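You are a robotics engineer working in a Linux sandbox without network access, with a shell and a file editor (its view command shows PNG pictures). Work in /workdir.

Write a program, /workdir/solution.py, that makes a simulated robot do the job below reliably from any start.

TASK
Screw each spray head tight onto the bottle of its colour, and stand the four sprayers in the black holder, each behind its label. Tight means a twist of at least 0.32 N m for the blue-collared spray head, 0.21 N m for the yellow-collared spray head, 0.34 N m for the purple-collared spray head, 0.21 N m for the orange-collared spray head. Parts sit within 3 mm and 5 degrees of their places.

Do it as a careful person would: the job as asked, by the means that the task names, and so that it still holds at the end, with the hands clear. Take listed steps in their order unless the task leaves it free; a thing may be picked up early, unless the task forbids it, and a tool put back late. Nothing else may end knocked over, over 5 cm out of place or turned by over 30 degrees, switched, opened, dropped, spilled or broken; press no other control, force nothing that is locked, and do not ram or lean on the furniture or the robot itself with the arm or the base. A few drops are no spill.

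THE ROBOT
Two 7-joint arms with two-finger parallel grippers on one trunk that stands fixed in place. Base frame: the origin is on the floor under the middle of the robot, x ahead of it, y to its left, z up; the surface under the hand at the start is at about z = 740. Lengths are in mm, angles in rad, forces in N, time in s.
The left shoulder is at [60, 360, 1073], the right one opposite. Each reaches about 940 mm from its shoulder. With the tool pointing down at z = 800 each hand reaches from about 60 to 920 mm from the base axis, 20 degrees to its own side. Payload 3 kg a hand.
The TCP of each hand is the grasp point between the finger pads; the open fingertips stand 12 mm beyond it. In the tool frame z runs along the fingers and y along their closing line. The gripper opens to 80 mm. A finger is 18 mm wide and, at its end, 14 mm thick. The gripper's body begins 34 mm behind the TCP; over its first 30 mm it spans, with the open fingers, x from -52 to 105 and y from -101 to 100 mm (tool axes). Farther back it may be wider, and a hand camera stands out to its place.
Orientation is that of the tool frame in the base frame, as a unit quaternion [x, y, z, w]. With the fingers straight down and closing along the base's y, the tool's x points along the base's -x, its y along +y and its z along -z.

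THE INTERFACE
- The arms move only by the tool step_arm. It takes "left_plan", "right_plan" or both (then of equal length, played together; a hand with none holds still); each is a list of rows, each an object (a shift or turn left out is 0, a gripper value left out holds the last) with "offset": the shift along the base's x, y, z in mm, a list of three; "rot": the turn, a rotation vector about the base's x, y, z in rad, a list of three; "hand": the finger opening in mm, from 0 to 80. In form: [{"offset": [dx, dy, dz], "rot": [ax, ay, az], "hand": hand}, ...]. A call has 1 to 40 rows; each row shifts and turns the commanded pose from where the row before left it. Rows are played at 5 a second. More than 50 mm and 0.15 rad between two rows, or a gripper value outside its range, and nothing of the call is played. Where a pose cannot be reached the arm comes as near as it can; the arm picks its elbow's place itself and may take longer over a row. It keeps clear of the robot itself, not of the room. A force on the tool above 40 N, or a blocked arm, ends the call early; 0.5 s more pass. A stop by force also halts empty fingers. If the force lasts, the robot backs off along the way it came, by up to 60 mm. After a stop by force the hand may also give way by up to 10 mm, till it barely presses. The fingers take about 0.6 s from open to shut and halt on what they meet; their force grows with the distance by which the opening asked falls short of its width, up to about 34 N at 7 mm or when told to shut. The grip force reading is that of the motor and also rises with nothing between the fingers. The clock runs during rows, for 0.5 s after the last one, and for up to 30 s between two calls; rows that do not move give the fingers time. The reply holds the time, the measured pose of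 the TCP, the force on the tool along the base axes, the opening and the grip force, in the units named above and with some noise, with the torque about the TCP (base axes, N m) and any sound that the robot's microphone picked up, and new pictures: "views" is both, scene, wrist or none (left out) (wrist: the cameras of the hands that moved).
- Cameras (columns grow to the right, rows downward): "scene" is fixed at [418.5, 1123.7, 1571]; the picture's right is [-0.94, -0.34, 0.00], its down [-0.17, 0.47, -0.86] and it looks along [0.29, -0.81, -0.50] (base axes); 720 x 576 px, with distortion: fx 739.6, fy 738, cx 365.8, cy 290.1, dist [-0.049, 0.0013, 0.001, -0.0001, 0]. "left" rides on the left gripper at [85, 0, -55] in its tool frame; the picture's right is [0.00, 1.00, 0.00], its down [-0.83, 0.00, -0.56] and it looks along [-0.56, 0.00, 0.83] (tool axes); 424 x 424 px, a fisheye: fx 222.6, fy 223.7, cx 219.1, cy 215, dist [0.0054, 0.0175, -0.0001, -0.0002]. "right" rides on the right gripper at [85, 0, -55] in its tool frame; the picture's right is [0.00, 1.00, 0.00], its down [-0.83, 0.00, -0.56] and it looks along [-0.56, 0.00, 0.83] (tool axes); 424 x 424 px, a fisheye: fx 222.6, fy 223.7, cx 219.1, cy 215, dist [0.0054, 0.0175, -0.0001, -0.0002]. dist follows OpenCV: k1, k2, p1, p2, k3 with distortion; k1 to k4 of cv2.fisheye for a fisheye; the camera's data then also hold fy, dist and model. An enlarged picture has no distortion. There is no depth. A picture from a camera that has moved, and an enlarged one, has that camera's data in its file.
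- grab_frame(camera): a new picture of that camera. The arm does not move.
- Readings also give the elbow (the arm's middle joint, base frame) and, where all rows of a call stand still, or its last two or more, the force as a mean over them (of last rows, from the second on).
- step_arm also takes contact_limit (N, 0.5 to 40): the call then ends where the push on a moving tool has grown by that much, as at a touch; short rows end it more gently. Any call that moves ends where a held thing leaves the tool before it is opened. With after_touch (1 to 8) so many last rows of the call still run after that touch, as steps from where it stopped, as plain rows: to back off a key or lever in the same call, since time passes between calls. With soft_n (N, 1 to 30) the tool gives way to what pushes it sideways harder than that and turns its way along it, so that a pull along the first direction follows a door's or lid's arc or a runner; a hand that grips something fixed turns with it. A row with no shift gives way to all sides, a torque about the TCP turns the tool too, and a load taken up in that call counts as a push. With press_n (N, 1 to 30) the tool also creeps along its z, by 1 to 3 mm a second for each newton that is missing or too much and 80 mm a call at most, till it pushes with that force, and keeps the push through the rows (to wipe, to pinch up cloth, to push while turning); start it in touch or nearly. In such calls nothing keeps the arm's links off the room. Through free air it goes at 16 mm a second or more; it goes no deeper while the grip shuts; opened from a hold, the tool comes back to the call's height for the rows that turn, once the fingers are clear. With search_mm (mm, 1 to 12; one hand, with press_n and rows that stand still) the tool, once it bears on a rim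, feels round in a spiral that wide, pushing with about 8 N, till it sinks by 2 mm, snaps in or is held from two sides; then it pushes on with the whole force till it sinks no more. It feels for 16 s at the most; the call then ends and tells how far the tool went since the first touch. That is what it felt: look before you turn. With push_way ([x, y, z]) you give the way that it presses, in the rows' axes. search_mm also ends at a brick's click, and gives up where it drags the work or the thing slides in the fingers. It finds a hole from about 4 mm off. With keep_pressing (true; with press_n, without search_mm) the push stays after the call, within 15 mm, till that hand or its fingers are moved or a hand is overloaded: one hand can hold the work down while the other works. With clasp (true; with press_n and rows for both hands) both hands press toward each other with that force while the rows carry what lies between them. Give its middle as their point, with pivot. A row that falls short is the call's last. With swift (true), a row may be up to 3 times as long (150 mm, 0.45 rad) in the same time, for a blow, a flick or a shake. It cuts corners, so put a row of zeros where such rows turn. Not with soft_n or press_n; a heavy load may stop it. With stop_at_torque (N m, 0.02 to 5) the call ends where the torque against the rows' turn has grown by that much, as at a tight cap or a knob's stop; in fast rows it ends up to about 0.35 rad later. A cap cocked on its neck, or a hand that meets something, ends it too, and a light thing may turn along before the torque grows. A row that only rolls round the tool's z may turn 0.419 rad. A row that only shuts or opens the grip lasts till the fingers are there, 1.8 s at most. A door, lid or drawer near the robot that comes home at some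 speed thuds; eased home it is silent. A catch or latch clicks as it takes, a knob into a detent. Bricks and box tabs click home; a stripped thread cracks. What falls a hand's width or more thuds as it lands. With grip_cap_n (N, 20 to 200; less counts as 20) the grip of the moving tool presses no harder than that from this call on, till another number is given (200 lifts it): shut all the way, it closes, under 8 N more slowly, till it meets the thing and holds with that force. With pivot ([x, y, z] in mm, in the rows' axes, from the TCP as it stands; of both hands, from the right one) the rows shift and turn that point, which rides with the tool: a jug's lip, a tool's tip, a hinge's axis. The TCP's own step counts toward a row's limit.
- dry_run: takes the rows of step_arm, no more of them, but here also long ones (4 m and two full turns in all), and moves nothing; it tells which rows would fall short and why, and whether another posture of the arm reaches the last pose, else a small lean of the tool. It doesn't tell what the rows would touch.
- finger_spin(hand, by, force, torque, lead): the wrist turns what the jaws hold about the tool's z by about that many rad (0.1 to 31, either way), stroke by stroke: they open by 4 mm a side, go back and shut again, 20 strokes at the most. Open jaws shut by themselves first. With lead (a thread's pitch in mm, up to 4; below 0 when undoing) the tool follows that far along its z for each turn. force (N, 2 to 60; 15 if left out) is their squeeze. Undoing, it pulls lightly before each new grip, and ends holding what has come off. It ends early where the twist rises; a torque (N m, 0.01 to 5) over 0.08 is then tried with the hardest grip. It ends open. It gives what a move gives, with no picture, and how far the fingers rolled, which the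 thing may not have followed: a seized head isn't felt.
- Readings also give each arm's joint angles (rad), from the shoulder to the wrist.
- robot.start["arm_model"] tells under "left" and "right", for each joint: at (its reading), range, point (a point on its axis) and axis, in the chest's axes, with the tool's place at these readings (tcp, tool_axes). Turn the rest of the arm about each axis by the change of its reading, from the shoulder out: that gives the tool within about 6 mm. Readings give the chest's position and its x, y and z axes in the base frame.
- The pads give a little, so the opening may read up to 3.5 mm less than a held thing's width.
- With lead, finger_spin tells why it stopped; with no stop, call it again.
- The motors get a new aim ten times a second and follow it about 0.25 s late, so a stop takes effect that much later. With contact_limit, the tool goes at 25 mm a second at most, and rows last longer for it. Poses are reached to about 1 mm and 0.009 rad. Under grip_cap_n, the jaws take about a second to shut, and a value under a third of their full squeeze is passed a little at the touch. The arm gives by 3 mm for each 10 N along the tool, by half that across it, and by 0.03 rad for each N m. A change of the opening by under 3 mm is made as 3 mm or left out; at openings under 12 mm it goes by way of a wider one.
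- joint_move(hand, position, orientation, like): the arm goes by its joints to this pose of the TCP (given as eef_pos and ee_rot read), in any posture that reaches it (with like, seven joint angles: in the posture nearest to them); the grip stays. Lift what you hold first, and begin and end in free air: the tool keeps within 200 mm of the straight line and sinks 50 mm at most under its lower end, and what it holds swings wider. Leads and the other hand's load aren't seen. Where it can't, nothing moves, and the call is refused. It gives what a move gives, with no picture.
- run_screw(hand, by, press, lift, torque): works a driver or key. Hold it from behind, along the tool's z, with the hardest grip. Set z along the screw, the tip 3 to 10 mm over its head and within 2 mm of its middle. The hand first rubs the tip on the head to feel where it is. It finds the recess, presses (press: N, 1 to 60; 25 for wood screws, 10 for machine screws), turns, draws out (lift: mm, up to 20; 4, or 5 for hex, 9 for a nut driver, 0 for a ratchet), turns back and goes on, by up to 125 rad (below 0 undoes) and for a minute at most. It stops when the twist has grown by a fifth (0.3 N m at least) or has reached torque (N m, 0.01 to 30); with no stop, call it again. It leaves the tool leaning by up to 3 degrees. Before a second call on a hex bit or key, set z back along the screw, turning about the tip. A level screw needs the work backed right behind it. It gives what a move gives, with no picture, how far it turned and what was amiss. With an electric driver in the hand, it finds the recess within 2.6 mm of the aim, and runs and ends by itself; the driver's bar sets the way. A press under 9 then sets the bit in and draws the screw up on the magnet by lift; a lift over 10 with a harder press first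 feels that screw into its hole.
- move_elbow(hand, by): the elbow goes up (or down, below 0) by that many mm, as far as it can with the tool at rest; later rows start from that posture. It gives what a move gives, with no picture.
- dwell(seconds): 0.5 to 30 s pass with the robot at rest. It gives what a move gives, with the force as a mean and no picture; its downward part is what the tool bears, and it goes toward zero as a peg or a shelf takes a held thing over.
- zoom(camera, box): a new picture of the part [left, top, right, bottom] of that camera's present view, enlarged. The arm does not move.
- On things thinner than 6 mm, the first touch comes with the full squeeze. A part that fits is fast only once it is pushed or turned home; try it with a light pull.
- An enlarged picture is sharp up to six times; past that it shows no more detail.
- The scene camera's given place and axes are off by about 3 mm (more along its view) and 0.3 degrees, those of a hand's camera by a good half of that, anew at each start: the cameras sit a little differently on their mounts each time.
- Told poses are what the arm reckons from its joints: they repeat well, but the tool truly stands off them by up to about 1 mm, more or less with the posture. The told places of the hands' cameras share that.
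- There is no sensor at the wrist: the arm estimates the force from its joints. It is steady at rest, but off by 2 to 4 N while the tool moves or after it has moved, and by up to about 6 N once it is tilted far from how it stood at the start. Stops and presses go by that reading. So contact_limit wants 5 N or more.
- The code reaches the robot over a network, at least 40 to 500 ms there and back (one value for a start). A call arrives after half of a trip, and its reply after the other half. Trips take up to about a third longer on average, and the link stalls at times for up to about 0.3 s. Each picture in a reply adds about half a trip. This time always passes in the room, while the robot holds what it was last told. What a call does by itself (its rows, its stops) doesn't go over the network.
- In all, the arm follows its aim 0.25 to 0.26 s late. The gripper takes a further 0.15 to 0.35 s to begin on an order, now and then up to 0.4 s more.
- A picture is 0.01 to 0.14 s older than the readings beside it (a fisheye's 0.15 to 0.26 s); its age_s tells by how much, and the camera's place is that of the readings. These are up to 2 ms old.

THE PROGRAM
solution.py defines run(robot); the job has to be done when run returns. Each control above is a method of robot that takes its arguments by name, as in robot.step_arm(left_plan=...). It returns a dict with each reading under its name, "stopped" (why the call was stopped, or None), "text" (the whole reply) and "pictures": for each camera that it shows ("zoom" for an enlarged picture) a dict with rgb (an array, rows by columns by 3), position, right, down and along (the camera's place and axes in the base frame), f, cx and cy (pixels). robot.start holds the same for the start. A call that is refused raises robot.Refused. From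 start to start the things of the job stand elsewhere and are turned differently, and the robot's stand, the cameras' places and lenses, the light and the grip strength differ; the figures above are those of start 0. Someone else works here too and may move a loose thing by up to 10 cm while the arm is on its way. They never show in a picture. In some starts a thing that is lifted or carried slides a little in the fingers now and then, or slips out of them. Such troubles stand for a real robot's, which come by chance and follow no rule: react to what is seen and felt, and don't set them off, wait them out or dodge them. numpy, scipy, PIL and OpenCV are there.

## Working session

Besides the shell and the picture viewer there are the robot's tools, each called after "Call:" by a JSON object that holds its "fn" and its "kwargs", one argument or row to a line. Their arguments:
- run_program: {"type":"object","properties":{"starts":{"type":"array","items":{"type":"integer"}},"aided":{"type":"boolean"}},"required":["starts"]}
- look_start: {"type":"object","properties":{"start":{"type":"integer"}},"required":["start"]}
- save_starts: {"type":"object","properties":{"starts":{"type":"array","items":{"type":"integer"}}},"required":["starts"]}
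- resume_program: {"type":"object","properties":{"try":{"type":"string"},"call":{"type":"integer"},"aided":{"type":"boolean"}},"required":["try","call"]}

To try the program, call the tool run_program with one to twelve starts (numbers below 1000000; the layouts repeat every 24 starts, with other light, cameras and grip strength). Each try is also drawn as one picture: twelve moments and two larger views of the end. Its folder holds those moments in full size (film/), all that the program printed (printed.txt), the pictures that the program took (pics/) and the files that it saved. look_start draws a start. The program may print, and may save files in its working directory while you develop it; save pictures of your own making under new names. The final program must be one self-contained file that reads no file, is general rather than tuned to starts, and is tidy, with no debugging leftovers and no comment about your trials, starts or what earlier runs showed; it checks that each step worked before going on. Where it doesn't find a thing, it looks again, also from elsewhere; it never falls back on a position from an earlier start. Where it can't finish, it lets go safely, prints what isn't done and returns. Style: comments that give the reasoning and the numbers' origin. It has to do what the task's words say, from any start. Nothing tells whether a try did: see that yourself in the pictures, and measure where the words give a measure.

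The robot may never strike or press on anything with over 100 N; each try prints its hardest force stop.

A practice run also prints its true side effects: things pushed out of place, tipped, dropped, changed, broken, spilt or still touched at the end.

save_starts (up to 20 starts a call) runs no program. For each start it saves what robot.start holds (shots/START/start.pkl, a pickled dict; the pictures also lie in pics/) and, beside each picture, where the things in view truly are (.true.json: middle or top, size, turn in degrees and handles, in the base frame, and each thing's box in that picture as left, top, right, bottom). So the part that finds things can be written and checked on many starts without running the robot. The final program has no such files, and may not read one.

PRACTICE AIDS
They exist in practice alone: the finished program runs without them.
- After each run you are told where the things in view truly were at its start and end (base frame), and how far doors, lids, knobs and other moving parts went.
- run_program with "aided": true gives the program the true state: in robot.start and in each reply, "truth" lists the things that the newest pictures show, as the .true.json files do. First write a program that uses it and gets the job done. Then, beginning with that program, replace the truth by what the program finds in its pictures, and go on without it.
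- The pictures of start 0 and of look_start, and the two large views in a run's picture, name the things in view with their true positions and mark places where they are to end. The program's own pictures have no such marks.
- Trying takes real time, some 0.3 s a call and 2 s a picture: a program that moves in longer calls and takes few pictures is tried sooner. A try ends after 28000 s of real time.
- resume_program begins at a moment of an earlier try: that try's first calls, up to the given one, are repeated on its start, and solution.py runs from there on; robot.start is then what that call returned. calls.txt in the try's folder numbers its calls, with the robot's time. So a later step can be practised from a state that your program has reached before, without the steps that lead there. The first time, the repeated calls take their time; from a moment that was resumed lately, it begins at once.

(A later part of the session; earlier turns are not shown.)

```bash
cd /workdir && cat src/30_vision.py
```

```text
# ---------------------------------------------------------------------------------------------
# Seeing
# ---------------------------------------------------------------------------------------------

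# Hue (degrees), its half range and the least saturation of each plastic, once the picture is
# balanced on the white table. Yellow and orange stop short of bare wood (hue 34 to 38).
TINTS = {"orange": (16, 14, 0.33), "yellow": (51, 12, 0.33),
         "blue": (222, 18, 0.28), "purple": (274, 24, 0.22)}


def ramp(values, zero, one):
    return np.clip((values - zero) / (one - zero), 0, 1)


class View:
    """A picture and its camera.

    Pictures of one station share the error of their camera's place; doubt is its size in mm.
    """

    def __init__(self, picture, white, camera, station, doubt, correction=0.0):
        self.camera, self.station, self.doubt = camera, station, doubt
        self.eye = np.array(picture["position"], float) + correction
        self.axes = np.array([picture[name] for name in ("right", "down", "along")], float)
        self.focal = np.array([picture["f"], picture.get("fy", picture["f"])])
        self.centre = np.array([picture["cx"], picture["cy"]])
        self.fisheye = picture.get("model") == "fisheye"
        self.distortion = picture.get("dist")
        self.rgb = cv2.GaussianBlur((picture["rgb"] / white).astype(np.float32), (0, 0), 0.8)
        self.size = np.array(self.rgb.shape[1::-1])
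        self.maps = {}

    def project(self, points):
        x, y, z = self.axes @ (np.atleast_2d(points) - self.eye).T
        k = self.distortion
        if self.fisheye:
            radius = np.hypot(x, y) + 1e-9
            angle = np.arctan2(radius, z)
            bent = angle * np.polyval([k[3], k[2], k[1], k[0], 1], np.minimum(angle, 1.6) ** 2)
            a, b = x * bent / radius, y * bent / radius
        else:
            a, b = x / np.maximum(z, 1), y / np.maximum(z, 1)
            if k is not None:
                square = np.minimum(a * a + b * b, 2)
                scale = np.polyval([k[4], k[1], k[0], 1], square)
                a, b = (a * scale + 2 * k[2] * a * b + k[3] * (square + 2 * a * a),
                        b * scale + 2 * k[3] * a * b + k[2] * (square + 2 * b * b))
        return np.stack([a, b], 1) * self.focal + self.centre

    def contains(self, pixels, border=2):
        inside = ((pixels >= border) & (pixels <= self.size - 1 - border)).all(-1)
        if self.fisheye:  # the lens leaves the corners of the picture black
            inside &= length(pixels - self.centre) < 0.55 * self.size[0]
        return inside

    def evidence(self, tint, faint=False):
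        """For each pixel, from 0 to 1, how much it looks like this tint.

        With faint, pale shades count in part, such as the rim of a bottle that the light shines through.
        """
        if (tint, faint) not in self.maps:
            hue, saturation, value = cv2.split(cv2.cvtColor(self.rgb, cv2.COLOR_RGB2HSV))
            if tint == "black":  # black plastic returns at most a quarter of the table's light
                found = ramp(value / max(np.percentile(value, 85), 0.7), 0.44 + 0.2 * faint, 0.28)
            else:
                middle, spread, least = TINTS[tint]
                strength = (ramp(saturation, 0.3 * least, 2 * least) ** 0.6 if faint else
                            ramp(saturation, least - 0.08, least + 0.08))
                spread += 3 * faint
                found = (ramp(abs((hue - middle + 180) % 360 - 180), spread + 2, spread - 2)
                         * strength * ramp(value, 0.2 - 0.05 * faint, 0.3 - 0.05 * faint))
            self.maps[tint, faint] = found
        return self.maps[tint, faint]


def sample(image, pixels):
    """Bilinear samples of an image at an (n, m, 2) array of pixels."""
    return cv2.remap(image, pixels.astype(np.float32), None, cv2.INTER_LINEAR,
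                     borderMode=cv2.BORDER_REPLICATE)


def first_hit(things, eye, points, choose):
    """Part.entry for the nearest of the chosen parts of these things."""
    nearest = np.full(len(points), np.inf)
    for thing in things:
        back = inverse(thing.pose)
        local_eye, local = apply(back, eye), apply(back, points)
        rays = (local - local_eye) / length(local - local_eye)[:, None]
        for part in filter(choose, thing.parts):
            middle = (part.low + part.high) / 2 - local_eye
            near = middle @ middle - (rays @ middle) ** 2 < length(part.high - part.low) ** 2 / 4
            if near.any():
                entry = part.entry(local_eye, local[near])
                entry[entry == 0] = np.inf  # a camera is not blinded by its own housing
                nearest[near] = np.minimum(nearest[near], entry)
    return nearest


def outline(thing, tint, view, others):
    """Points on the visible outline of a thing's parts of one tint, and their outward normals."""
    points, normals = [], []
    for part in thing.parts:
        if part.tint != tint:
            continue
        corners = apply(thing.pose, part.corners)
        # The hull is taken on a plane that faces the part, where straight edges stay straight.
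        rays = corners - view.eye
        basis = np.linalg.svd(rays.mean(0)[None])[2]
        flat = 1000 * (rays @ basis[1:].T) / abs(rays @ basis[0])[:, None]
        ring = corners[cv2.convexHull(flat.astype(np.float32), returnPoints=False).ravel()]
        edges = np.roll(ring, -1, 0) - ring
        across = np.cross(edges, ring - view.eye)
        run = np.r_[0, np.cumsum(length(across) / length(ring - view.eye))]
        index = np.interp(np.arange(1, run[-1], 2.0), run, np.arange(len(run)))
        edge = index.astype(int)
        found = ring[edge] + (index - edge)[:, None] * edges[edge]
        normal = across[edge] / length(across[edge])[:, None]
        points.append(found)
        normals.append(normal * np.sign(((found - corners.mean(0)) * normal).sum(1))[:, None])
    points, normals = np.vstack(points), np.vstack(normals)
    keep = view.contains(view.project(points), 5)
    points, normals = points[keep], normals[keep]
    # An edge shows where the tint is in front just inside it, and not there just outside it.
    things = [thing] + [other for other in others if other is not thing]
    three_pixels = 3 * length(points - view.eye)[:, None] / view.focal[0]
    probes = np.vstack([points - three_pixels * normals, points, points + normals])
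    same = first_hit(things, view.eye, probes, lambda part: part.tint == tint).reshape(3, -1)
    other = first_hit(things, view.eye, probes, lambda part: part.tint != tint).reshape(3, -1)
    keep = (same[0] < other[0]) & (other[1] > 1) & np.isinf(same[2])
    return points[keep], normals[keep]


def find_edges(view, tint, points, normals, reach):
    """How far outward (mm) the tint ends from each point, nan if not within reach; mm a pixel."""
    pixels = view.project(points)
    outward = view.project(points + normals) - pixels
    scale = length(outward)
    outward /= scale[:, None]
    span = int(max(3, reach * scale.mean()))
    steps = np.arange(-span - 4, span + 5)
    tinted = sample(view.evidence(tint, True), pixels[:, None] + steps[:, None] * outward[:, None])
    kernel = np.array([[1, 1, 1, 1, 0, -1, -1, -1, -1]], np.float32) / 4
    drop = cv2.filter2D(tinted, -1, kernel)[:, 4:-4]
    steps = steps[4:-4]
    best = (drop * (1 - 0.4 * abs(steps) / span)).argmax(1)
    # Tint is not linear in the light, so the edge is placed by the blend of the raw colours.
    around = steps[best][:, None] + np.arange(-4, 5)
    colours = sample(view.rgb, pixels[:, None] + around[..., None] * outward[:, None])
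    inner, outer = colours[:, :2].mean(1, keepdims=True), colours[:, -2:].mean(1, keepdims=True)
    blend = ((colours - outer) * (inner - outer)).sum(2) / (((inner - outer) ** 2).sum(2) + 1e-6)
    offset = (steps[best] + np.clip(blend[:, 1:-1], 0, 1).sum(1) - 3.5) / scale
    return np.where(drop[np.arange(len(best)), best] > 0.25, offset, np.nan), 1 / scale


def fit(doubts, views, others, reach=10.0):
    """Move things until their outlines lie on the edges in the views.

    doubts maps each thing to (frame, six standard deviations of its pose in that frame). The
    places of the cameras are adjusted along with them, so things that are seen together come out
    right against each other. Returns for each thing the share of its outline that is matched.
    """
    things = list(doubts)
    stations = list({view.station: view.doubt for view in views}.items())
    spread = np.concatenate([doubts[thing][1] for thing in things]
                            + [[doubt] * 3 for _, doubt in stations])
    column = {station: 6 * len(things) + 3 * i for i, (station, _) in enumerate(stations)}
    poses, eyes = [thing.pose for thing in things], [view.eye for view in views]
    state = np.zeros(len(spread))
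    for window in np.geomspace(reach, 1.5, 7):
        normal_matrix, gradient = np.diag(spread ** -2.0), -state * spread ** -2.0
        matched, expected = np.zeros((2, len(things)))
        for (i, thing), view in itertools.product(enumerate(things), views):
            frame = doubts[thing][0]
            for tint in sorted({part.tint for part in thing.parts if part.tint}):
                points, normals = outline(thing, tint, view, others)
                if not len(points):
                    continue
                offset, pixel = find_edges(view, tint, points, normals, window)
                found = np.isfinite(offset)
                offset = np.nan_to_num(offset)
                matched[i] += (found & (abs(offset) < 1 + pixel)).sum()
                expected[i] += len(points)
                # Neighbouring points share their errors, hence the generous 0.7 mm.
                noise = 0.7 + 2 * pixel
                weight = found / noise ** 2 / (1 + (offset / (0.4 * window + pixel)) ** 2) ** 2
                rows = np.zeros((len(points), len(state)))
                lever = points - apply(frame, state[6 * i:6 * i + 3])
                rows[:, 6 * i:6 * i + 3] = normals @ frame[:3, :3]
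                rows[:, 6 * i + 3:6 * i + 6] = np.cross(lever, normals) @ frame[:3, :3]
                rows[:, column[view.station]:column[view.station] + 3] = -normals
                normal_matrix += rows.T @ (rows * weight[:, None])
                gradient += rows.T @ (offset * weight)
        state += np.linalg.solve(normal_matrix, gradient)
        for i, thing in enumerate(things):
            frame = doubts[thing][0]
            thing.pose = frame @ motion(state[6 * i:6 * i + 6]) @ inverse(frame) @ poses[i]
        for view, eye in zip(views, eyes):
            view.eye = eye + state[column[view.station]:column[view.station] + 3]
    for view, eye in zip(views, eyes):
        view.eye = eye
    # The 5 keeps a few stray points from passing as a perfect match.
    return dict(zip(things, matched / (expected + 5)))


def unexplained(view, tint, known):
    """The pixels of a tint that none of the known things accounts for."""
    mask = (view.evidence(tint) > 0.5).astype(np.uint8)
    for thing in known:
        for part in thing.parts:
            corners = apply(thing.pose, part.corners)
            if part.tint == tint and view.contains(view.project(corners)).any():
                hull = cv2.convexHull(np.clip(view.project(corners), -3000, 3000).astype(np.int32))
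                rim = (3 + view.doubt) * view.focal[0] / length(corners[0] - view.eye)
                cv2.fillConvexPoly(mask, hull, 0)
                cv2.polylines(mask, [hull], True, 0, int(2 * rim) + 2)
    return mask


def search(thing, rests, views, known, low, high):
    """Likely poses of a thing between the corners low and high (x, y), the best first.

    rests are its ways of standing or lying, as poses over the base's origin; None stands for any
    way at all. Each point of the room is rated by how near it comes to the thing's tint in all
    views; random poses then climb towards where all of the thing's tinted bulk is rated well.
    """
    tinted = [part for part in thing.parts if part.tint]
    bulk = np.vstack([0.9 * RANDOM.choice(part.corners, 60 // len(tinted))
                      + 0.1 * part.corners.mean(0) for part in tinted])
    origin = np.r_[low, TABLE - 10]
    extent = np.r_[high, TABLE + 210] - origin
    step = (extent.prod() / 4e5) ** (1 / 3)
    shape = (extent / step).astype(int) + 1
    grid = origin + step * np.indices(shape).reshape(3, -1).T
    cap = 15.0  # mm; a view in which the thing is hidden must not outvote the others
    rating = np.zeros(len(grid))
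    for view in views:
        away = cv2.distanceTransform(1 - unexplained(view, tinted[0].tint, known), cv2.DIST_L2, 3)
        pixels = view.project(grid)
        column, row = np.clip(pixels + 0.5, 0, view.size - 1).astype(int).T
        miss = np.minimum(away[row, column], 1e3) * length(grid - view.eye) / view.focal[0]
        miss = np.clip(miss - view.doubt / 2, 0, cap)
        rating += np.where(view.contains(pixels), miss, 0.7 * cap) / len(views)
    rating = np.pad(rating.reshape(shape)[1:-1, 1:-1, 1:-1], 1, constant_values=cap).ravel()

    def cost(poses):
        points = poses[:, :3, :3] @ bulk.T + place(poses)[..., None]
        cells = np.round((np.swapaxes(points, 0, 1) - origin[:, None, None]) / step).astype(int)
        return rating[np.ravel_multi_index(cells, shape, mode="clip")].mean(1)

    results = []
    for rest in rests:
        poses = motion(RANDOM.uniform([*low, 0, 0, 0, -np.pi], [*high, 0, 0, 0, np.pi], (20000, 6)))
        if rest is None:
            rest = motion(np.c_[np.zeros((len(poses), 2)), TABLE + RANDOM.uniform(10, 160, len(poses)),
                                Rotation.from_quat(RANDOM.normal(size=(len(poses), 4))).as_rotvec()])
        poses = poses @ rest
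        nudge = [10, 10, 3, 0.06, 0.06, 0.3] if rest.ndim == 2 else [10, 10, 10, 0.3, 0.3, 0.3]
        poses = poses[np.argsort(cost(poses))[:80]]
        for size in np.geomspace(1, 0.1, 10):
            nudges = RANDOM.normal(size=(len(poses), 25, 6)) * nudge * size
            nudges[:, 0] = 0
            trials = advanced(poses[:, None], nudges)
            costs = cost(trials.reshape(-1, 4, 4)).reshape(len(poses), -1)
            poses = trials[np.arange(len(poses)), costs.argmin(1)]
        # Each way of resting gets its say: the rating alone does not tell them apart well.
        distinct = []
        for value, pose in sorted(zip(costs.min(1), poses), key=lambda result: result[0]):
            if value < 0.8 * cap and all(length(apply(pose, bulk) - apply(other, bulk)).mean() > 25
                                         for _, other in distinct):
                distinct.append((value, pose))
        results += distinct[:2 if rest.ndim == 2 else 6]
    return [pose for _, pose in sorted(results, key=lambda result: result[0])]


def search_holder(views):
    """The pose at which a black bar of the holder's size stands out most from the table."""
    step, best = 5, (-1, None)
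    cells = np.stack(np.meshgrid(np.arange(-400, 400, step), np.arange(-800, 800, step), [15],
                                 indexing="ij"), -1)[:, :, 0]
    for angle in np.arange(-24, 25, 4) * DEG:
        frame = shift(680, 0, TABLE) @ turn(z=angle)  # the middle of what the arms reach
        dark, seen = np.zeros((2,) + cells.shape[:2])
        for view in views:
            pixels = view.project(apply(frame, cells.reshape(-1, 3))).reshape(*cells.shape[:2], 2)
            dark += view.contains(pixels) * sample(view.evidence("black"), pixels)
            seen += view.contains(pixels)
        dark = (dark + 0.1) / (seen + 0.2)
        inner, outer = (cv2.boxFilter(dark, -1, size, normalize=False) for size in ((81, 21), (93, 33)))
        contrast = inner / (81 * 21) - (outer - inner) / (93 * 33 - 81 * 21)
        x, y, _ = cells.reshape(-1, 3)[contrast.argmax()]
        best = max(best, (contrast.max(), frame @ shift(x, y)), key=lambda result: result[0])
    return best[1]


def read_labels(holder_pose, views):
    """The colours of the four labels, or None where they do not show clearly."""
    seen = np.zeros((len(CUP_YS), len(COLOURS)))
    for (i, middle), view in itertools.product(enumerate(CUP_YS), views):
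        patch = [(LABEL_X, middle + y, z) for y in range(-36, 37, 4) for z in range(10, 27, 4)]
        pixels = view.project(apply(holder_pose, patch))[None]
        seen[i] += [(sample(view.evidence(colour), pixels) * view.contains(pixels)).mean()
                    for colour in COLOURS]
    ranked = sorted((seen[range(len(CUP_YS)), order].sum(), order)
                    for order in itertools.permutations(range(len(COLOURS))))
    return [COLOURS[i] for i in ranked[-1][1]] if ranked[-1][0] > ranked[-2][0] + 0.3 else None


def edge_strength(thing, views, others):
    """The mean contrast along a white thing's outline, give or take 3 mm."""
    contrasts = [np.zeros(1)]
    for view in views:
        points, normals = outline(thing, None, view, others)
        if len(points):
            across = points[:, None] + np.arange(-3, 4)[:, None] * normals[:, None]
            colours = sample(view.rgb, view.project(across.reshape(-1, 3)).reshape(-1, 7, 2))
            contrasts.append(np.minimum(np.ptp(colours, axis=1).max(1), 0.12))
    return np.concatenate(contrasts).mean()
```

```bash
cd /workdir && cat dev/debug.py dev/lib.py dev/s.sh dev/mk.py dev/ed.py dev/q.py
```

```text
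# ---- development instrumentation (not part of the final program) ----
import pickle, time, traceback
_LOG = open('trace.txt', 'w'); _S = dict(truth={}, n=0, job=None, views=None, t0=time.time(), troubles=0)
def _p(*a): print(*a, file=_LOG, flush=True)
def _d(T): return 'None' if T is None else f'({T[0,3]:.1f},{T[1,3]:.1f},{T[2,3]-TABLE:.1f}) a{heading(T)/DEG:.0f} l{lean(T)/DEG:.1f}'
def _err(t):
    if t.pose is None or ' ' not in t.name: return ''
    c, kind = t.name.split(); o = ''
    for k, n, m in (('bottle', c + ' bottle', (0, 0, PROFILES[c][-1][0] / 2)), ('head', c + '-collared spray head', (16.7, 0, -28 + getattr(t, 'collar', 0)))):
        tr = _S['truth'].get(n)
        if tr and kind in (k, 'sprayer'): o += f" e{k[0]}{np.round(apply(t.pose, m) - tr['centre'], 1).tolist()} y{tr.get('yaw'):.0f} t{tr.get('tilt')}".replace(', ', ',')
    return o
def _draw(view, things, others):
    im = np.clip(view.rgb[:, :, ::-1] * 190, 0, 255).astype(np.uint8).copy()
    for t in things:
        for tint in {p.tint for p in t.parts}:
            if t.pose is None: continue
            P, N = outline(t, tint, view, others)
            for u in view.project(P) if len(P) else (): cv2.circle(im, tuple(np.round(u * 16).astype(int)), 10, (0, 255, 0) if tint else (0, 0, 255), -1, cv2.LINE_AA, 4)
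    return cv2.resize(im, None, fx=424 / im.shape[0], fy=424 / im.shape[0], interpolation=cv2.INTER_AREA)
class _Robot:
    def __init__(s, r): s.r = r; s.start = r.start; s.Refused = r.Refused; s.calls = 0
    def __getattr__(s, n):
        def f(**k):
            r = getattr(s.r, n)(**k); s.calls += 1
            for t in r.get('truth') or []: _S['truth'][t['name']] = t
            if n == 'dry_run':
                if 'fall short' in r['text']: _p('      dry:', r['text'][:230].replace('\n', ' '))
            elif 'left_eef_pos' in r:
                for l in r['text'].split('\n'):
                    if not l.startswith(('left_', 'right_', 'time_s', 'chest', 'pictures', 'right joints allow', 'left joints allow')) and 'changed by as much' not in l: _p('      |', l[:200])
            return r
        return f
def _wrap(cls, name, after=None, before=None):
    g = getattr(cls, name)
    def f(self, *a, **k):
        if before: before(self, *a, **k)
        t = time.process_time(); r = g(self, *a, **k)
        if after: after(self, r, *a, **k)
        if time.process_time() - t > 8 and name in ('travel', 'choose', 'next_colour'): _p(f'      slow {name} {time.process_time() - t:.0f}s')
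        return r
    setattr(cls, name, f)
def _now(): j = _S['job']; return f"[{j.hands.state['time_s']:.0f}s c{j.cell.robot.calls}]"
def _h(hand): h = _S['job'].hands; s = h.state; return f"{hand[0]} {np.round(place(h.pose(hand)) - [0, 0, TABLE], 1).tolist()} w{h.opening(hand)} F{s[hand + '_contact_force']}".replace(', ', ',')
_fit = fit
def fit(doubts, views, others, reach=10.0):
    r = _fit(doubts, views, others, reach); _S['views'] = views; _S['share'] = r; return r
_View = View.__init__
def _vi(s, picture, white, *a): _View(s, picture, white, *a); s.args = (picture, white, *a)
View.__init__ = _vi
def _snap(tag, things):
    cell = _S['job'].cell; _S['n'] += 1; V = _S['views']
    if V:
        cv2.imwrite(f"v{_S['n']:03d}.jpg", np.hstack([_draw(v, things, cell.in_sight()) for v in V]))
        pickle.dump(dict(white={k: v.tolist() for k, v in cell.white.items()}, corr={k: v.tolist() for k, v in cell.corrections.items()}, tight=[t.name for t in cell.loose if getattr(t, 'tight', 0)], views=[v.args for v in V], doubts=[v.doubt for v in V], things=[t.name for t in things], poses={t.name: t.pose for t in cell.in_sight()}, collars={t.name: t.collar for t in cell.loose if hasattr(t, 'collar')}, state={k: v for k, v in cell.hands.state.items() if k not in ('pictures', 'truth')}, truth=dict(_S['truth']), loads={h: l[0].name for h, l in cell.hands.loads.items()}), open(f"v{_S['n']:03d}.pkl", 'wb'))
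    _p(f"   v{_S['n']} c{cell.robot.calls} {tag}", ' | '.join(f"{t.name} {_d(t.pose)} q{_S['share'].get(t, 0):.2f}{_err(t)}" for t in things))
_measure = Handler.measure
def _m(self, hand, things, *a, **k):
    try: _measure(self, hand, things, *a, **k)
    finally: _snap(hand[0], things)
Handler.measure = _m
_wrap(Cell, 'find', lambda s, r, t, v: _snap(f'find {r}', [t]))
_wrap(Cell, 'calibrate', lambda s, r, h: _p('   calib', h, r, s.corrections[h].round(2).tolist(), round(float(list(_S['share'].values())[0]), 2)))
_wrap(Cell, 'find_rack', lambda s, r: _p('   rack', _d(s.rack.pose), 'holder', _d(s.holder.pose), s.labels))
_wrap(Handler, 'close_in', lambda s, r, h, t, g: _p('   grip', t.name, _h(h), f'tilt {180 - lean(s.hands.pose(h)) / DEG:.0f}', s.hands.joints(h).round(1).tolist()))
_wrap(Hands, 'lower', lambda s, r, h, d: _p('   lower', r, _h(h), _d(s.load(h).pose) if s.load(h) else ''))
_wrap(Hands, 'play', lambda s, r, h, rows, **k: 'press_n' in k and _p('   press', len(rows), _h(h), _err(s.load(h)) if s.load(h) else ''))
_wrap(Job, 'twist', lambda s, r: _p(f"      tw {r:.2f} r{s.hands.state['right_ft_torque'][2]} l{s.hands.state['left_ft_torque'][2]} w{s.hands.opening('right')} {s.hands.opening('left')} F{s.hands.state['right_contact_force']}", [t.get('yaw') for n, t in _S['truth'].items() if s.hands.load('right') and s.hands.load('right').colour in n and 'trig' not in n]))
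for _n in ('survey', 'stand_for_work', 'mount', 'screw', 'shelve', 'back_off'): _wrap(Job, _n, before=lambda s, *a, _n=_n: _p(_now(), _n, *[getattr(x, 'name', x) for x in a]))
_wrap(Job, 'shelve', lambda s, r, t: _p(f'   DONE {t.name} off {s.off_centre(t):.2f}'))
_wrap(Cell, 'travel'); _wrap(Handler, 'choose'); _wrap(Job, 'next_colour')
def _ti(s, *a):
    Exception.__init__(s, *a); _S['troubles'] += 1
    _p(_now(), 'TROUBLE', *a, '<', ' '.join(f.name for f in traceback.extract_stack()[-9:-1] if f.name not in ('f', '_m')))
    if _S['troubles'] > MAX_TROUBLES: raise KeyboardInterrupt
Trouble.__init__ = _ti
def run(robot):
    r = _Robot(robot)
    if '_R' in globals(): r.start = dict(r.start, pictures={c: robot.grab_frame(camera=c)['pictures'][c] for c in (*HANDS, 'scene')})
    for t in r.start.get('truth') or []: _S['truth'][t['name']] = t
    _S['job'] = Job(r)
    if '_R' in globals(): _restore(_S['job'])
    try: _main(_S['job']) if '_main' in globals() else _S['job'].run()
    except KeyboardInterrupt: pass
    except Exception: _p(traceback.format_exc()); print('CRASH')
    _p(_now(), f"end real {time.time() - _S['t0']:.0f}s cpu {time.process_time():.0f}s")
import sys,glob,pickle,json,time
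sys.path.insert(0,'/workdir');sys.path.insert(0,'/workdir/dev')
for _f in sorted(glob.glob('/workdir/src/*.py')): exec(compile(open(_f).read(),_f,'exec'))
from rect import hs,vs
np.set_printoptions(precision=2,suppress=True,linewidth=160)
def rpose(st,h):
    T=np.eye(4);T[:3,:3]=Rotation.from_quat(st[h+'_ee_rot']).as_matrix();T[:3,3]=st[h+'_eef_pos'];return T
def draw(view,things,others=(),k=1.5,white=False,edges=False):
    im=np.clip(view.rgb[:,:,::-1]*190,0,255).astype(np.uint8);im=cv2.resize(im,None,fx=k,fy=k,interpolation=cv2.INTER_CUBIC)
    def dots(P,c):
        for u in (view.project(P)+.5)*k-.5:
            if np.isfinite(u).all() and abs(u).max()<5000: cv2.circle(im,tuple(np.round(u*16).astype(int)),12,c,-1,cv2.LINE_AA,4)
    for t in things:
        for tint in {p.tint for p in t.parts}:
            if tint is None and not white: continue
            P,N=outline(t,tint,view,others)
            if len(P):
                dots(P,(0,255,0) if tint else (0,0,255))
                if edges and tint:
                    o,_=find_edges(view,tint,P,N,3);dots(P+N*o[:,None],(255,0,255))
    return im
def desc(T):
    return f'({T[0,3]:.1f},{T[1,3]:.1f},{T[2,3]:.1f}) head {heading(T)/DEG:.1f} lean {lean(T)/DEG:.1f}'
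def table_white(pic):
    v=View(pic,np.ones(3),0,0,1)
    g=np.array([(x,y,TABLE) for x in range(480,860,10) for y in range(-260,100,10)]);u=v.project(g);u=u[v.contains(u)]
    c=sample(v.rgb,u[None])[0];m=c.min(1);return np.median(c[m>=np.percentile(m,60)],0)
def logviews(path):
    L=pickle.load(open(path+'/log.pkl','rb'));W={};C={}
    n=int(path.split('start')[-1]);s=pickle.load(open(f'/workdir/shots/{n}/start.pkl','rb'))
    for c in('left','right','scene'):
        W[c]=table_white(s['pictures'][c])
        if c!='scene':
            T=rpose(s,c);t=Thing('p',PAD_PARTS,T);fit({t:(T,[5,5,5,1e-4,1e-4,1e-4])},[View(s['pictures'][c],W[c],c,0,1e-3)],[],4);C[c]=-place(inverse(T)@t.pose)
    out=[]
    for e in L:
        c=[k for k in W if e['tag'].startswith(k)][0]
        cor=0 if c=='scene' else rpose(e['st'],c)[:3,:3]@C[c]
        v=View(e['pic'],W[c],c,(c,tuple(np.round(np.array(e['pic']['position'])/10))),8 if c=='scene' else .4,cor)
        v.hands=[Thing(h,finger_parts(round(e['st'][h+'_grip_width']))+HAND_PARTS,rpose(e['st'],h)) for h in HANDS];v.e=e
        out.append(v)
    return out
def rectv(v,F,ur,vr,s=8,grid=5):
    us=np.arange(ur[0],ur[1],1/s);ws=np.arange(vr[1],vr[0],-1/s);uu,vv=np.meshgrid(us,ws)
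    P=apply(F,np.c_[uu.ravel(),0*uu.ravel(),vv.ravel()])
    im=np.clip(sample(v.rgb,v.project(P).reshape(*uu.shape,2))[:,:,::-1]*200,0,255).astype(np.uint8).copy();o=im.copy()
    U=range(int(np.ceil(ur[0]/grid))*grid,ur[1],grid);Vv=range(int(np.ceil(vr[0]/grid))*grid,vr[1],grid)
    for u in U: c=int(round((u-ur[0])*s));cv2.line(o,(c,0),(c,9999),(0,160,0),1)
    for w in Vv: c=int(round((vr[1]-w)*s));cv2.line(o,(0,c),(9999,c),(0,160,0),1)
    im=cv2.addWeighted(im,.7,o,.3,0)
    for u in U: cv2.putText(im,str(u),(int((u-ur[0])*s)+1,12),0,.38,(0,0,255),1)
    for w in Vv: cv2.putText(im,str(w),(0,int((vr[1]-w)*s)-1),0,.38,(0,0,255),1)
    return im
def resid(things,views,others,reach=2.0):
    tot=[];w=[]
    for v in views:
        for t in things:
            for tint in {p.tint for p in t.parts if p.tint}:
                P,N=outline(t,tint,v,list(others)+v.hands)
                if len(P): o,px=find_edges(v,tint,P,N,reach);tot+=list(np.minimum(abs(np.nan_to_num(o,nan=1.5)),1.5));w+=list(1/(.3+px))
    return np.average(tot,weights=w)
def descend(f,x,steps=(.8,.4,.2),between=None):
    x=np.array(x,float)
    for s in steps:
        if between: between(x)
        b=f(x)
        for i in range(len(x)):
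            for d in(s,-s):
                ok=False
                while True:
                    y=x.copy();y[i]+=d;c=f(y)
                    if c<b-1e-4: x,b,ok=y,c,True
                    else: break
                if ok: break
        print(s,round(b,3),x.round(1).tolist(),flush=True)
    return x
def loadv(path):
    d=pickle.load(open(path,'rb'));V=[View(*a) for a in d['views']]
    for v,x in zip(V,d['doubts']): v.doubt=x
    T={}
    for n,p in d['poses'].items():
        if n.endswith('-arm'): continue
        if n in HANDS: t=Thing(n,finger_parts(round(d['state'][n+'_grip_width']))+HAND_PARTS,p)
        elif n=='holder': t=Thing(n,holder_parts(['orange','purple','yellow','blue']),p)
        elif n=='rack': t=Thing(n,rack_parts(),p)
        else:
            c,k=n.split()
            if k=='sprayer': t=Sprayer(c,p);t.seat(t.height-d['collars'][n])
            else: t=(Head if k=='head' else Bottle)(c);t.pose=p
        T[n]=t
    return d,V,T
def err(t,truth):
    if t.pose is None or ' ' not in t.name: return ''
    c, kind = t.name.split(); o = ''
    for k, n, m in (('bottle', c + ' bottle', (0, 0, PROFILES[c][-1][0] / 2)), ('head', c + '-collared spray head', (16.7, 0, -28 + getattr(t, 'collar', 0)))):
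        tr = truth.get(n)
        if tr and kind in (k, 'sprayer'): o += f" e{k[0]}{np.round(apply(t.pose, m) - tr['centre'], 1).tolist()} y{tr.get('yaw'):.0f} t{tr.get('tilt')}".replace(', ', ',')
    return o
class FakeRobot:
    Refused=KeyError
    def __init__(s,n): s.start=pickle.load(open(f'/workdir/shots/{n%24}/start.pkl','rb'))
def cellv(path):
    d,V,T=loadv(path);c=Cell(FakeRobot(int(path.split('start')[-1].split('/')[0])));c.hands.state=d['state'];c.hands.arms={h:Kinematics(dict(c.robot.start,**{k:d['state'][k] for k in ('chest axes','chest position')}),h) for h in HANDS}
    c.holder=T['holder'];c.room.pose=c.holder.pose;c.labels=['orange','purple','yellow','blue']
    if 'rack' in T: c.rack=T['rack']
    c.loose=[t for n,t in T.items() if ' ' in n]
    for h,n in d['loads'].items(): c.hands.attach(h,T[n])
    return d,V,T,c
def drawq(view,things,others=(),k=1.5):
    im=np.clip(view.rgb[:,:,::-1]*190,0,255).astype(np.uint8);im=cv2.resize(im,None,fx=k,fy=k,interpolation=cv2.INTER_CUBIC)
    for t in things:
        for tint in {p.tint for p in t.parts if p.tint}:
            P,N=outline(t,tint,view,others)
            if not len(P): continue
            o,px=find_edges(view,tint,P,N,1.5);ok=np.nan_to_num(abs(o),nan=99)<1+px
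            for u,g in zip((view.project(P)+.5)*k-.5,ok): cv2.circle(im,tuple(np.round(u*16).astype(int)),14,(0,255,0) if g else (0,0,255),-1,cv2.LINE_AA,4)
    return im
#!/bin/bash
# summary of traces
for r in "$@"; do for d in /workdir/runs/$r*; do echo "== $(basename $d)"; python3 - $d/trace.txt <<'P'
import sys,re
L=open(sys.argv[1]).read().split('\n');o='';st='';n=0
for i,l in enumerate(L):
    m=re.match(r'\[(\d+)s c(\d+)\] (\w+) ?(.*)',l)
    if l.startswith('   lower') and st=='mount': n+=1
    if m:
        if st=='mount' and n: o+=f'(hops{n})'
        st=m[3];n=0
        if st=='TROUBLE': o+=f'\n  !c{m[2]} '+re.sub(r'_run_\w+ |<module> |run ','',m[4])[:150]+' '+(L[i+1][:150].strip() if L[i+1].startswith('   v') else '')+'\n'
        elif st=='end': o+=f' END {m[1]}s c{m[2]} {m[4]}'
        elif st not in('back_off','survey'): o+=f' {st[:3]}:{m[4][:1]}{m[2]}'
    elif 'DONE' in l: o+='='+l.split()[-1]
    elif 'find False' in l or 'slow' in l or 'Error' in l or 'calib' in l and 'False' in l or 'dry:' in l: o+='\n  ?'+l.strip()[:170]+'\n'
print(re.sub(r'\n+','\n',o))
P
done; done
# usage: mk.py pkl  -> prints python text restoring job state
import pickle,sys,numpy as np
d=pickle.load(open(sys.argv[1],'rb'))
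from scipy.spatial.transform import Rotation
def rpose(st,h):
    T=np.eye(4);T[:3,:3]=Rotation.from_quat(st[h+'_ee_rot']).as_matrix();T[:3,3]=st[h+'_eef_pos'];return T
W={a[2]:np.array(a[1]).tolist() for a in d['views']}
C={a[2]:(rpose(d['state'],a[2])[:3,:3].T@a[5]).tolist() for a in d['views'] if len(a)>5}
W.update(d.get('white',{}));C.update(d.get('corr',{}))
print('_R=',repr(dict(poses={n:p.tolist() for n,p in d['poses'].items()},collars={k:float(v) for k,v in d['collars'].items()},loads=d['loads'],W=W,C=C,tight=d.get('tight',[]))))
print('''
def _restore(job):
    c = job.cell; P = {n: np.array(p) for n, p in _R['poses'].items()}
    c.labels = ['orange', 'purple', 'yellow', 'blue']; c.holder.parts = holder_parts(c.labels); c.room.pose = c.holder.pose = P['holder']; c.rack.pose = P.get('rack')
    for n, z in _R['collars'].items():
        col = n.split()[0]; s = job.sprayers[col] = Sprayer(col, P.get(n)); s.seat(s.height - z); s.tight = n in _R['tight']
        c.loose = [s] + [t for t in c.loose if not t.name.startswith(col)]
    for t in c.loose: t.pose = P.get(t.name)
    for h, n in _R['loads'].items():
        t = [t for t in c.loose if t.name == n][0]; job.hands.loads[h] = t, inverse(t.pose) @ P[h]; t.pose = job.hands.pose(h) @ inverse(job.hands.loads[h][1])
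    c.white.update({k: np.array(v) for k, v in _R['W'].items()}); c.corrections.update({k: np.array(v) for k, v in _R['C'].items()}); job.uncalibrated = set()
''')
def sub(p,*pairs):
    s=open(p).read()
    for a,b in pairs:
        assert s.count(a)==1,(p,a,s.count(a));s=s.replace(a,b)
    open(p,'w').write(s)
def cut(p,a,b,new):
    s=open(p).read();i=s.index(a);j=s.index(b,i) if b else len(s);open(p,'w').write(s[:i]+new+s[j:])
G,S,T,V,P,C,J=['/workdir/src/'+n+'.py' for n in ('10_geometry','20_shapes','25_things','30_vision','40_planning','50_cell','60_job')]
# q.py run n n n : refit and draw matched/unmatched
exec(open('/workdir/dev/lib.py').read())
ims=[];run=None;K=1.1
for a in sys.argv[1:]:
    if 'start' in a: run=a;continue
    if a[0]=='k': K=float(a[1:]);continue
    d,V,T,c=cellv(f'/workdir/runs/{run}/v{int(a):03d}.pkl');th=[T[x] for x in d['things'] if x in T]
    if th:
        r=fit({t:c.doubt(t) for t in th},V,c.in_sight(),15)
        print(a,' | '.join(f"{t.name} {desc(t.pose)} q{r[t]:.2f}{err(t,d['truth'])}" for t in th))
    ims+=[drawq(v,th,c.in_sight(),k=K*424/v.size[1]) for v in V]
cv2.imwrite('/workdir/pics/m.jpg',vs([hs(ims[i:i+3]) for i in range(0,len(ims),3)]))
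```

```bash
cd /workdir && ls runs | tail -8; dev/s.sh 023; grep -h -B6 "missed the" runs/023*start1/trace.txt | cut -c1-220 | head -50
```

```text
021_start6
022_start6
023_start1
023_start10
023_start12
023_start2
023_start3
023_start6
== 023_start1

  ?v5 c26 find False blue head None q0.00
 sta:y48 mou:y68(hops1) scr:y96
  !c134 the left hand missed the yellow sprayer < make screw close_in 
 sta:y145 scr:y145
  !c182 the left hand missed the yellow sprayer < make screw close_in 
 sta:y193 scr:y193
  !c220 the left hand missed the yellow sprayer < make screw close_in 
 sta:o231 mou:o249(hops1) scr:o276 she:o328=1.50 she:o356=0.70 sta:y373 scr:y373 she:y400=1.41 sta:p432 mou:p452(hops4) scr:p497 she:p552=1.62 she:p583=0.76 END 1024s c600 real 1115s cpu 76s
== 023_start10
 sta:o32 mou:o52(hops1) scr:o78 she:o150=1.03 sta:b177 mou:b196(hops1) scr:b222
  !c226 the right hand finds no way to [ 532. -107.  982.] < screw run_down regrip take close_in travel 
  !c226 the right hand finds no way to [ 605. -219. 1106.] < survey travel 
  !c226 the right hand finds no way to [ 605. -219. 1106.] < survey travel 
  !c226 the right hand finds no way to [ 605. -219. 1106.] < survey travel 
  !c226 the right hand finds no way to [ 605. -219. 1106.] < survey travel 
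  !c226 the right hand finds no way to [ 605. -219. 1106.] < survey travel 
 END 381s c226 real 486s cpu 36s
== 023_start12
 sta:y32 mou:y50(hops1) scr:y79
  !c126 the left hand missed the yellow sprayer < make screw close_in 
 sta:y137 scr:y137 she:y187=1.10 sta:o217 mou:o237(hops1) scr:o265
  !c310 the left hand missed the orange sprayer < make screw close_in 
 sta:o321 scr:o321
  !c338 the left hand missed the orange sprayer < make screw close_in 
 sta:o349 scr:o349 she:o379=1.54 she:o409=0.93 sta:p428 mou:p449(hops1) scr:p477 she:p534=1.18 END 1107s c563 real 1156s cpu 59s
== 023_start2
 sta:y29
  !c37 the yellow bottle is not where it was < stand_for_work transfer take close_in measure v9 c37 r yellow bottle (500.3,-118.0,-0.1) a-121 l0.0 q0.00 eb[57.3,43.0,0.1] y-85 t0
 sta:y49 mou:y49(hops1) scr:y80 she:y145=0.62 sta:o177 mou:o197(hops1) scr:o227
  !c275 the left hand does not get to its place < make screw close_in travel move 
 sta:o286 scr:o286
  !c324 the left hand missed the orange sprayer < make screw close_in 
 sta:o335 scr:o335
  !c354 the left hand missed the orange sprayer < make screw close_in 
 sta:b365 mou:b384(hops1) scr:b412 she:b469=0.85 sta:o498 scr:o498
  !c525 the left hand missed the orange sprayer < make screw close_in 
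 sta:o536 scr:o536
  !c552 the left hand does not get to its place < make screw close_in travel move 
 END 1127s c552 real 1134s cpu 54s
== 023_start3

  ?v5 c29 find False blue head None q0.24
 sta:y48 mou:y68(hops3) scr:y109 she:y160=1.14 sta:o190 mou:o208(hops1) scr:o235 she:o289=0.87 sta:b319
  !c327 the blue bottle is not where it was < stand_for_work transfer take close_in measure v42 c327 l blue bottle (709.9,291.9,-0.1) a-105 l0.0 q0.02 eb[48.9,-2.1,0.7] y-95 t0
 sta:b341 mou:b359(hops1) scr:b385 she:b439=1.23 sta:p471 mou:p490(hops1) scr:p515 she:p569=0.86 END 1119s c609 real 1206s cpu 73s
== 023_start6
 sta:y29 mou:y47(hops1) scr:y76 she:y140=1.49 sta:b172 mou:b193(hops1) scr:b220 she:b283=1.34 sta:o314 mou:o334(hops1) scr:o362 she:o424=1.39 sta:p456 mou:p475
  !c486 the purple head slipped out of the right hand < mount fetch lift_out move follow play 
 sta:p499 mou:p499(hops2) scr:p533 she:p591=1.19 END 1189s c630 real 1260s cpu 62s
   v17 c113 r yellow sprayer (540.9,-334.2,0.0) a78 l0.0 q0.97 eb[-0.1,-1.2,0.3] y-145 t0 eh[-0.5,-1.9,0.4] y-103 t0
   grip yellow sprayer r [541.3,-334.2,183.9] w14.3 F[-0.2,0.4,1.6] tilt 0 [-0.1, 0.0, 0.1, 2.4, -0.0, 0.7, -1.3]
   press 19 r [542.3,-333.8,183.2] w14.3 F[0.8,-2.0,17.5]  eb[-0.1,1.3,-0.4] y175 t0 eh[-1.3,1.8,0.8] y141 t0
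   v18 c123 r yellow sprayer (544.2,-336.2,-0.0) a-39 l0.0 q0.96 eb[1.2,-1.2,0.2] y175 t0 eh[0.2,-0.6,0.5] y141 t0
   grip yellow sprayer r [544.6,-336.1,182.8] w14.3 F[0.3,-0.7,0.6] tilt 0 [0.1, 0.0, -0.1, 2.4, 0.0, 0.6, -2.4]
   v19 c130 l yellow sprayer (543.2,-335.0,-1.2) a-39 l0.1 q0.98 eb[0.1,0.9,-1.0] y175 t0 eh[0.1,0.4,-0.8] y141 t0
[208s c134] TROUBLE the left hand missed the yellow sprayer < <module> run run make screw close_in
--
   v21 c161 r yellow sprayer (547.6,-339.4,0.0) a75 l0.0 q0.97 eb[-0.4,-1.4,0.3] y-71 t0 eh[-0.1,-2.3,0.5] y-105 t0
   grip yellow sprayer r [547.6,-339.5,182.3] w14.3 F[0.5,-0.2,0.8] tilt 0 [0.3, 0.1, -0.3, 2.4, 0.0, 0.7, -1.3]
   press 17 r [550.3,-339.1,182.2] w14.3 F[-0.8,-3.0,20.7]  eb[-1.2,0.8,0.2] y-174 t0 eh[-1.7,1.7,0.5] y151 t0
   v22 c171 r yellow sprayer (552.6,-340.8,-0.0) a-28 l0.0 q0.96 eb[0.6,-0.8,0.2] y-174 t0 eh[0.3,-0.7,0.5] y151 t0
   grip yellow sprayer r [552.7,-340.8,182.3] w14.3 F[-0.1,-0.3,-0.1] tilt 0 [0.4, 0.1, -0.4, 2.4, 0.1, 0.7, -2.6]
   v23 c178 l yellow sprayer (552.0,-339.3,-1.6) a-28 l0.3 q0.97 eb[-0.2,0.3,-1.3] y-174 t0 eh[-0.5,0.2,-1.1] y152 t0
[309s c182] TROUBLE the left hand missed the yellow sprayer < <module> run run make screw close_in
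--
   v24 c199 r yellow sprayer (555.6,-341.4,-0.0) a-28 l0.0 q0.95 eb[1.6,-0.4,0.2] y-174 t0 eh[1.3,-0.2,0.5] y152 t0
   grip yellow sprayer r [555.8,-341.6,181.7] w14.3 F[0.5,-0.6,1.2] tilt 0 [0.5, 0.1, -0.4, 2.4, 0.1, 0.7, -2.6]
   press 5 r [557.0,-341.0,181.4] w14.3 F[-4.1,-2.0,21.0]  eb[1.6,0.4,-0.0] y-175 t0 eh[1.2,0.2,0.2] y150 t0
   v25 c209 r yellow sprayer (556.1,-342.6,-0.0) a-29 l0.0 q0.95 eb[2.1,-1.6,0.2] y-175 t0 eh[1.7,-0.8,0.5] y150 t0
   grip yellow sprayer r [555.8,-343.1,182.4] w14.3 F[0.2,-1.0,1.2] tilt 0 [0.4, 0.1, -0.4, 2.4, 0.1, 0.7, -2.6]
   v26 c217 l yellow sprayer (553.9,-341.5,-1.6) a-30 l0.1 q0.98 eb[-0.2,0.5,-1.4] y-175 t0 eh[-0.8,0.3,-1.1] y151 t0
[379s c220] TROUBLE the left hand missed the yellow sprayer < <module> run run make screw close_in
```

```bash
cd /workdir && sed -n 128,137p runs/023_start1/calls.txt | cut -c1-300; grep -h "grip .* sprayer l" runs/023*/trace.txt | cut -c1-150; grep -A14 "c222\]" runs/023_start10/trace.txt | cut -c1-200; grep -B12 "c222\]" runs/023_start10/trace.txt | cut -c1-200
```

```text
128 194.8 s dry_run
129 200.7 s step_arm
130 200.8 s zoom
131 202.4 s step_arm
132 205.0 s step_arm
133 206.2 s step_arm
134 208.4 s step_arm
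135 210.0 s step_arm
136 211.9 s step_arm
137 213.5 s step_arm
   grip orange sprayer l [547.4,-214.2,95.5] w58.0 F[-1.8,2.7,-1.3] tilt 68 [1.2, 1.0, -0.6, 1.6, 2.1, 1.3, -2.3]
   grip yellow sprayer l [557.5,-341.6,95.6] w54.6 F[-1.6,1.8,-2.3] tilt 68 [1.2, 1.2, -0.6, 1.1, 2.2, 0.9, -2.0]
   grip purple sprayer l [552.5,-327.4,94.8] w57.7 F[-2.8,1.6,-1.1] tilt 68 [1.2, 1.2, -0.6, 1.1, 2.1, 1.1, -2.1]
   grip orange sprayer l [550.4,-114.2,95.4] w55.1 F[-0.7,-0.7,0.4] tilt 68 [0.5, 0.7, 0.2, 1.9, 2.3, 0.7, -2.8]
   grip yellow sprayer l [505.8,-382.3,94.7] w58.0 F[2.9,0.9,-1.9] tilt 68 [1.1, 1.2, -0.3, 1.1, 2.1, 0.7, -2.1]
   grip orange sprayer l [501.5,-375.7,95.3] w58.0 F[1.0,-1.2,-2.0] tilt 68 [1.4, 1.2, -0.6, 1.2, 2.3, 0.8, -2.0]
   grip purple sprayer l [500.5,-375.7,95.3] w60.2 F[0.4,-1.7,-2.3] tilt 68 [1.4, 1.2, -0.6, 1.2, 2.3, 0.8, -2.1]
   grip yellow sprayer l [458.1,-163.6,95.4] w58.4 F[0.5,-0.4,-0.2] tilt 68 [0.8, 0.8, -0.1, 1.7, 1.4, 1.4, -2.5]
   grip yellow sprayer l [457.5,-161.3,182.2] w14.3 F[-1.4,2.3,-1.9] tilt 15 [1.3, 0.5, -0.4, 1.9, 0.6, 0.6, -1.0]
   grip blue sprayer l [498.8,-162.4,95.1] w58.4 F[-2.5,1.3,-0.3] tilt 68 [1.2, 0.8, -0.6, 1.9, 2.1, 1.3, -2.4]
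   grip blue sprayer l [498.7,-161.7,179.6] w14.3 F[-1.2,1.9,-2.2] tilt 0 [1.7, 0.9, -1.1, 1.6, 0.9, 1.2, -0.8]
   grip yellow sprayer l [601.9,-80.0,95.4] w55.7 F[1.8,2.8,1.9] tilt 68 [0.2, 0.8, 0.3, 1.7, 1.4, 0.9, -2.4]
   grip yellow sprayer l [601.3,-78.6,182.8] w14.3 F[0.6,-0.7,2.7] tilt 15 [0.8, 0.5, -0.1, 1.8, 0.3, 0.6, -0.7]
   grip orange sprayer l [600.2,-78.7,95.1] w56.3 F[0.0,1.2,1.0] tilt 68 [0.6, 0.8, -0.2, 1.7, 1.7, 1.2, -2.4]
   grip blue sprayer l [600.7,-75.4,95.3] w58.7 F[2.4,-0.5,0.6] tilt 68 [0.6, 0.8, -0.2, 1.7, 1.6, 1.2, -2.4]
   grip blue sprayer l [600.0,-75.8,179.3] w14.3 F[0.9,1.3,-0.2] tilt 0 [1.2, 0.7, -0.6, 1.6, 0.4, 1.0, -0.7]
   grip purple sprayer l [603.8,-80.3,95.2] w59.6 F[1.7,-0.8,0.8] tilt 68 [0.5, 0.8, 0.0, 1.7, 1.6, 1.1, -2.4]
   grip purple sprayer l [602.8,-79.3,179.9] w14.3 F[1.2,2.0,0.0] tilt 15 [1.0, 0.6, -0.3, 1.8, 0.5, 0.6, -0.8]
   grip yellow sprayer l [500.1,-278.5,95.2] w54.6 F[-1.1,-1.2,-0.4] tilt 68 [0.8, 0.9, 0.1, 1.5, 1.8, 0.8, -2.4]
   grip yellow sprayer l [500.6,-277.6,182.6] w14.4 F[-1.2,0.2,-1.2] tilt 15 [1.4, 0.8, -0.5, 1.4, 0.5, 0.8, -0.3]
   grip blue sprayer l [503.1,-278.7,94.4] w58.8 F[-0.4,-0.6,-1.1] tilt 68 [0.9, 0.9, -0.1, 1.5, 1.9, 0.9, -2.3]
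   grip blue sprayer l [504.0,-279.8,179.4] w14.4 F[-0.7,-0.8,0.0] tilt 15 [1.4, 0.9, -0.6, 1.4, 0.7, 0.8, -0.5]
   grip orange sprayer l [505.4,-279.4,95.0] w58.4 F[-2.2,-0.5,-2.1] tilt 68 [1.4, 1.1, -0.7, 1.5, 2.2, 1.2, -2.2]
   grip purple sprayer l [503.3,-274.5,95.2] w58.9 F[-0.5,-1.5,-0.4] tilt 68 [1.3, 1.0, -0.6, 1.5, 2.1, 1.2, -2.2]
[372s c222] screw blue sprayer
   press 18 r [533.9,-105.8,180.3] w14.4 F[2.6,1.2,21.0]  eb[1.4,-0.4,-1.0] y-51 t0 eh[1.6,-0.2,0.7] y64 t0
[381s c226] TROUBLE the right hand finds no way to [ 532. -107.  982.] < screw run_down regrip take close_in travel
[381s c226] back_off
[381s c226] survey
[381s c226] TROUBLE the right hand finds no way to [ 605. -219. 1106.] < _run_code <module> run run survey travel
[381s c226] back_off
[381s c226] survey
[381s c226] TROUBLE the right hand finds no way to [ 605. -219. 1106.] < _run_code <module> run run survey travel
[381s c226] back_off
[381s c226] survey
[381s c226] TROUBLE the right hand finds no way to [ 605. -219. 1106.] < _run_code <module> run run survey travel
[381s c226] back_off
[381s c226] survey
[381s c226] TROUBLE the right hand finds no way to [ 605. -219. 1106.] < _run_code <module> run run survey travel
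[283s c177] stand_for_work blue bottle
   v26 c183 l blue bottle (715.5,301.4,-0.1) a-43 l0.0 q0.96 eb[0.4,0.4,0.7] y3 t0
   grip blue bottle l [715.6,300.8,137.8] w26.3 F[0.6,-0.3,0.6] tilt 0 [0.1, 0.6, 0.0, 1.8, -0.0, 0.8, -1.0]
   v27 c191 l blue bottle (533.2,-106.9,11.4) a-89 l0.3 q0.96 eb[-0.0,-0.1,-0.8] y-44 t0
   lower True l [533.4,-106.9,137.8] w26.3 F[0.4,-0.3,1.4] (532.9,-107.0,-0.9) a-90 l0.2
   v28 c196 l blue bottle (532.8,-106.3,-0.1) a-88 l0.0 q0.94 eb[0.8,0.7,0.7] y-45 t0
[329s c196] mount blue
   v29 c202 r blue head (813.4,-302.6,127.1) a90 l0.2 q0.93 eh[0.3,-0.9,0.1] y-90 t0
   grip blue head r [813.3,-302.3,178.6] w14.4 F[2.0,0.8,0.8] tilt 0 [0.6, 1.0, -0.9, 1.2, 0.8, 1.3, -1.8]
   v30 c213 r blue head (526.4,-107.1,282.6) a1 l0.4 q0.97 eh[-1.1,0.2,1.5] y180 t0 | blue bottle (531.8,-106.9,-0.1) a-87 l0.0 q0.98 eb[-0.2,0.1,0.7] y-45 t0
   v31 c218 r blue head (531.9,-106.9,145.8) a-1 l0.2 q0.96 eh[-0.4,-0.2,0.7] y179 t0 | blue bottle (532.3,-107.1,-0.2) a-87 l0.0 q0.97 eb[0.3,-0.1,0.6] y-45 t0
   lower True r [532.4,-107.3,181.9] w14.4 F[0.4,0.9,-0.7] (532.3,-107.9,130.9) a-0 l0.2
[372s c222] screw blue sprayer
```

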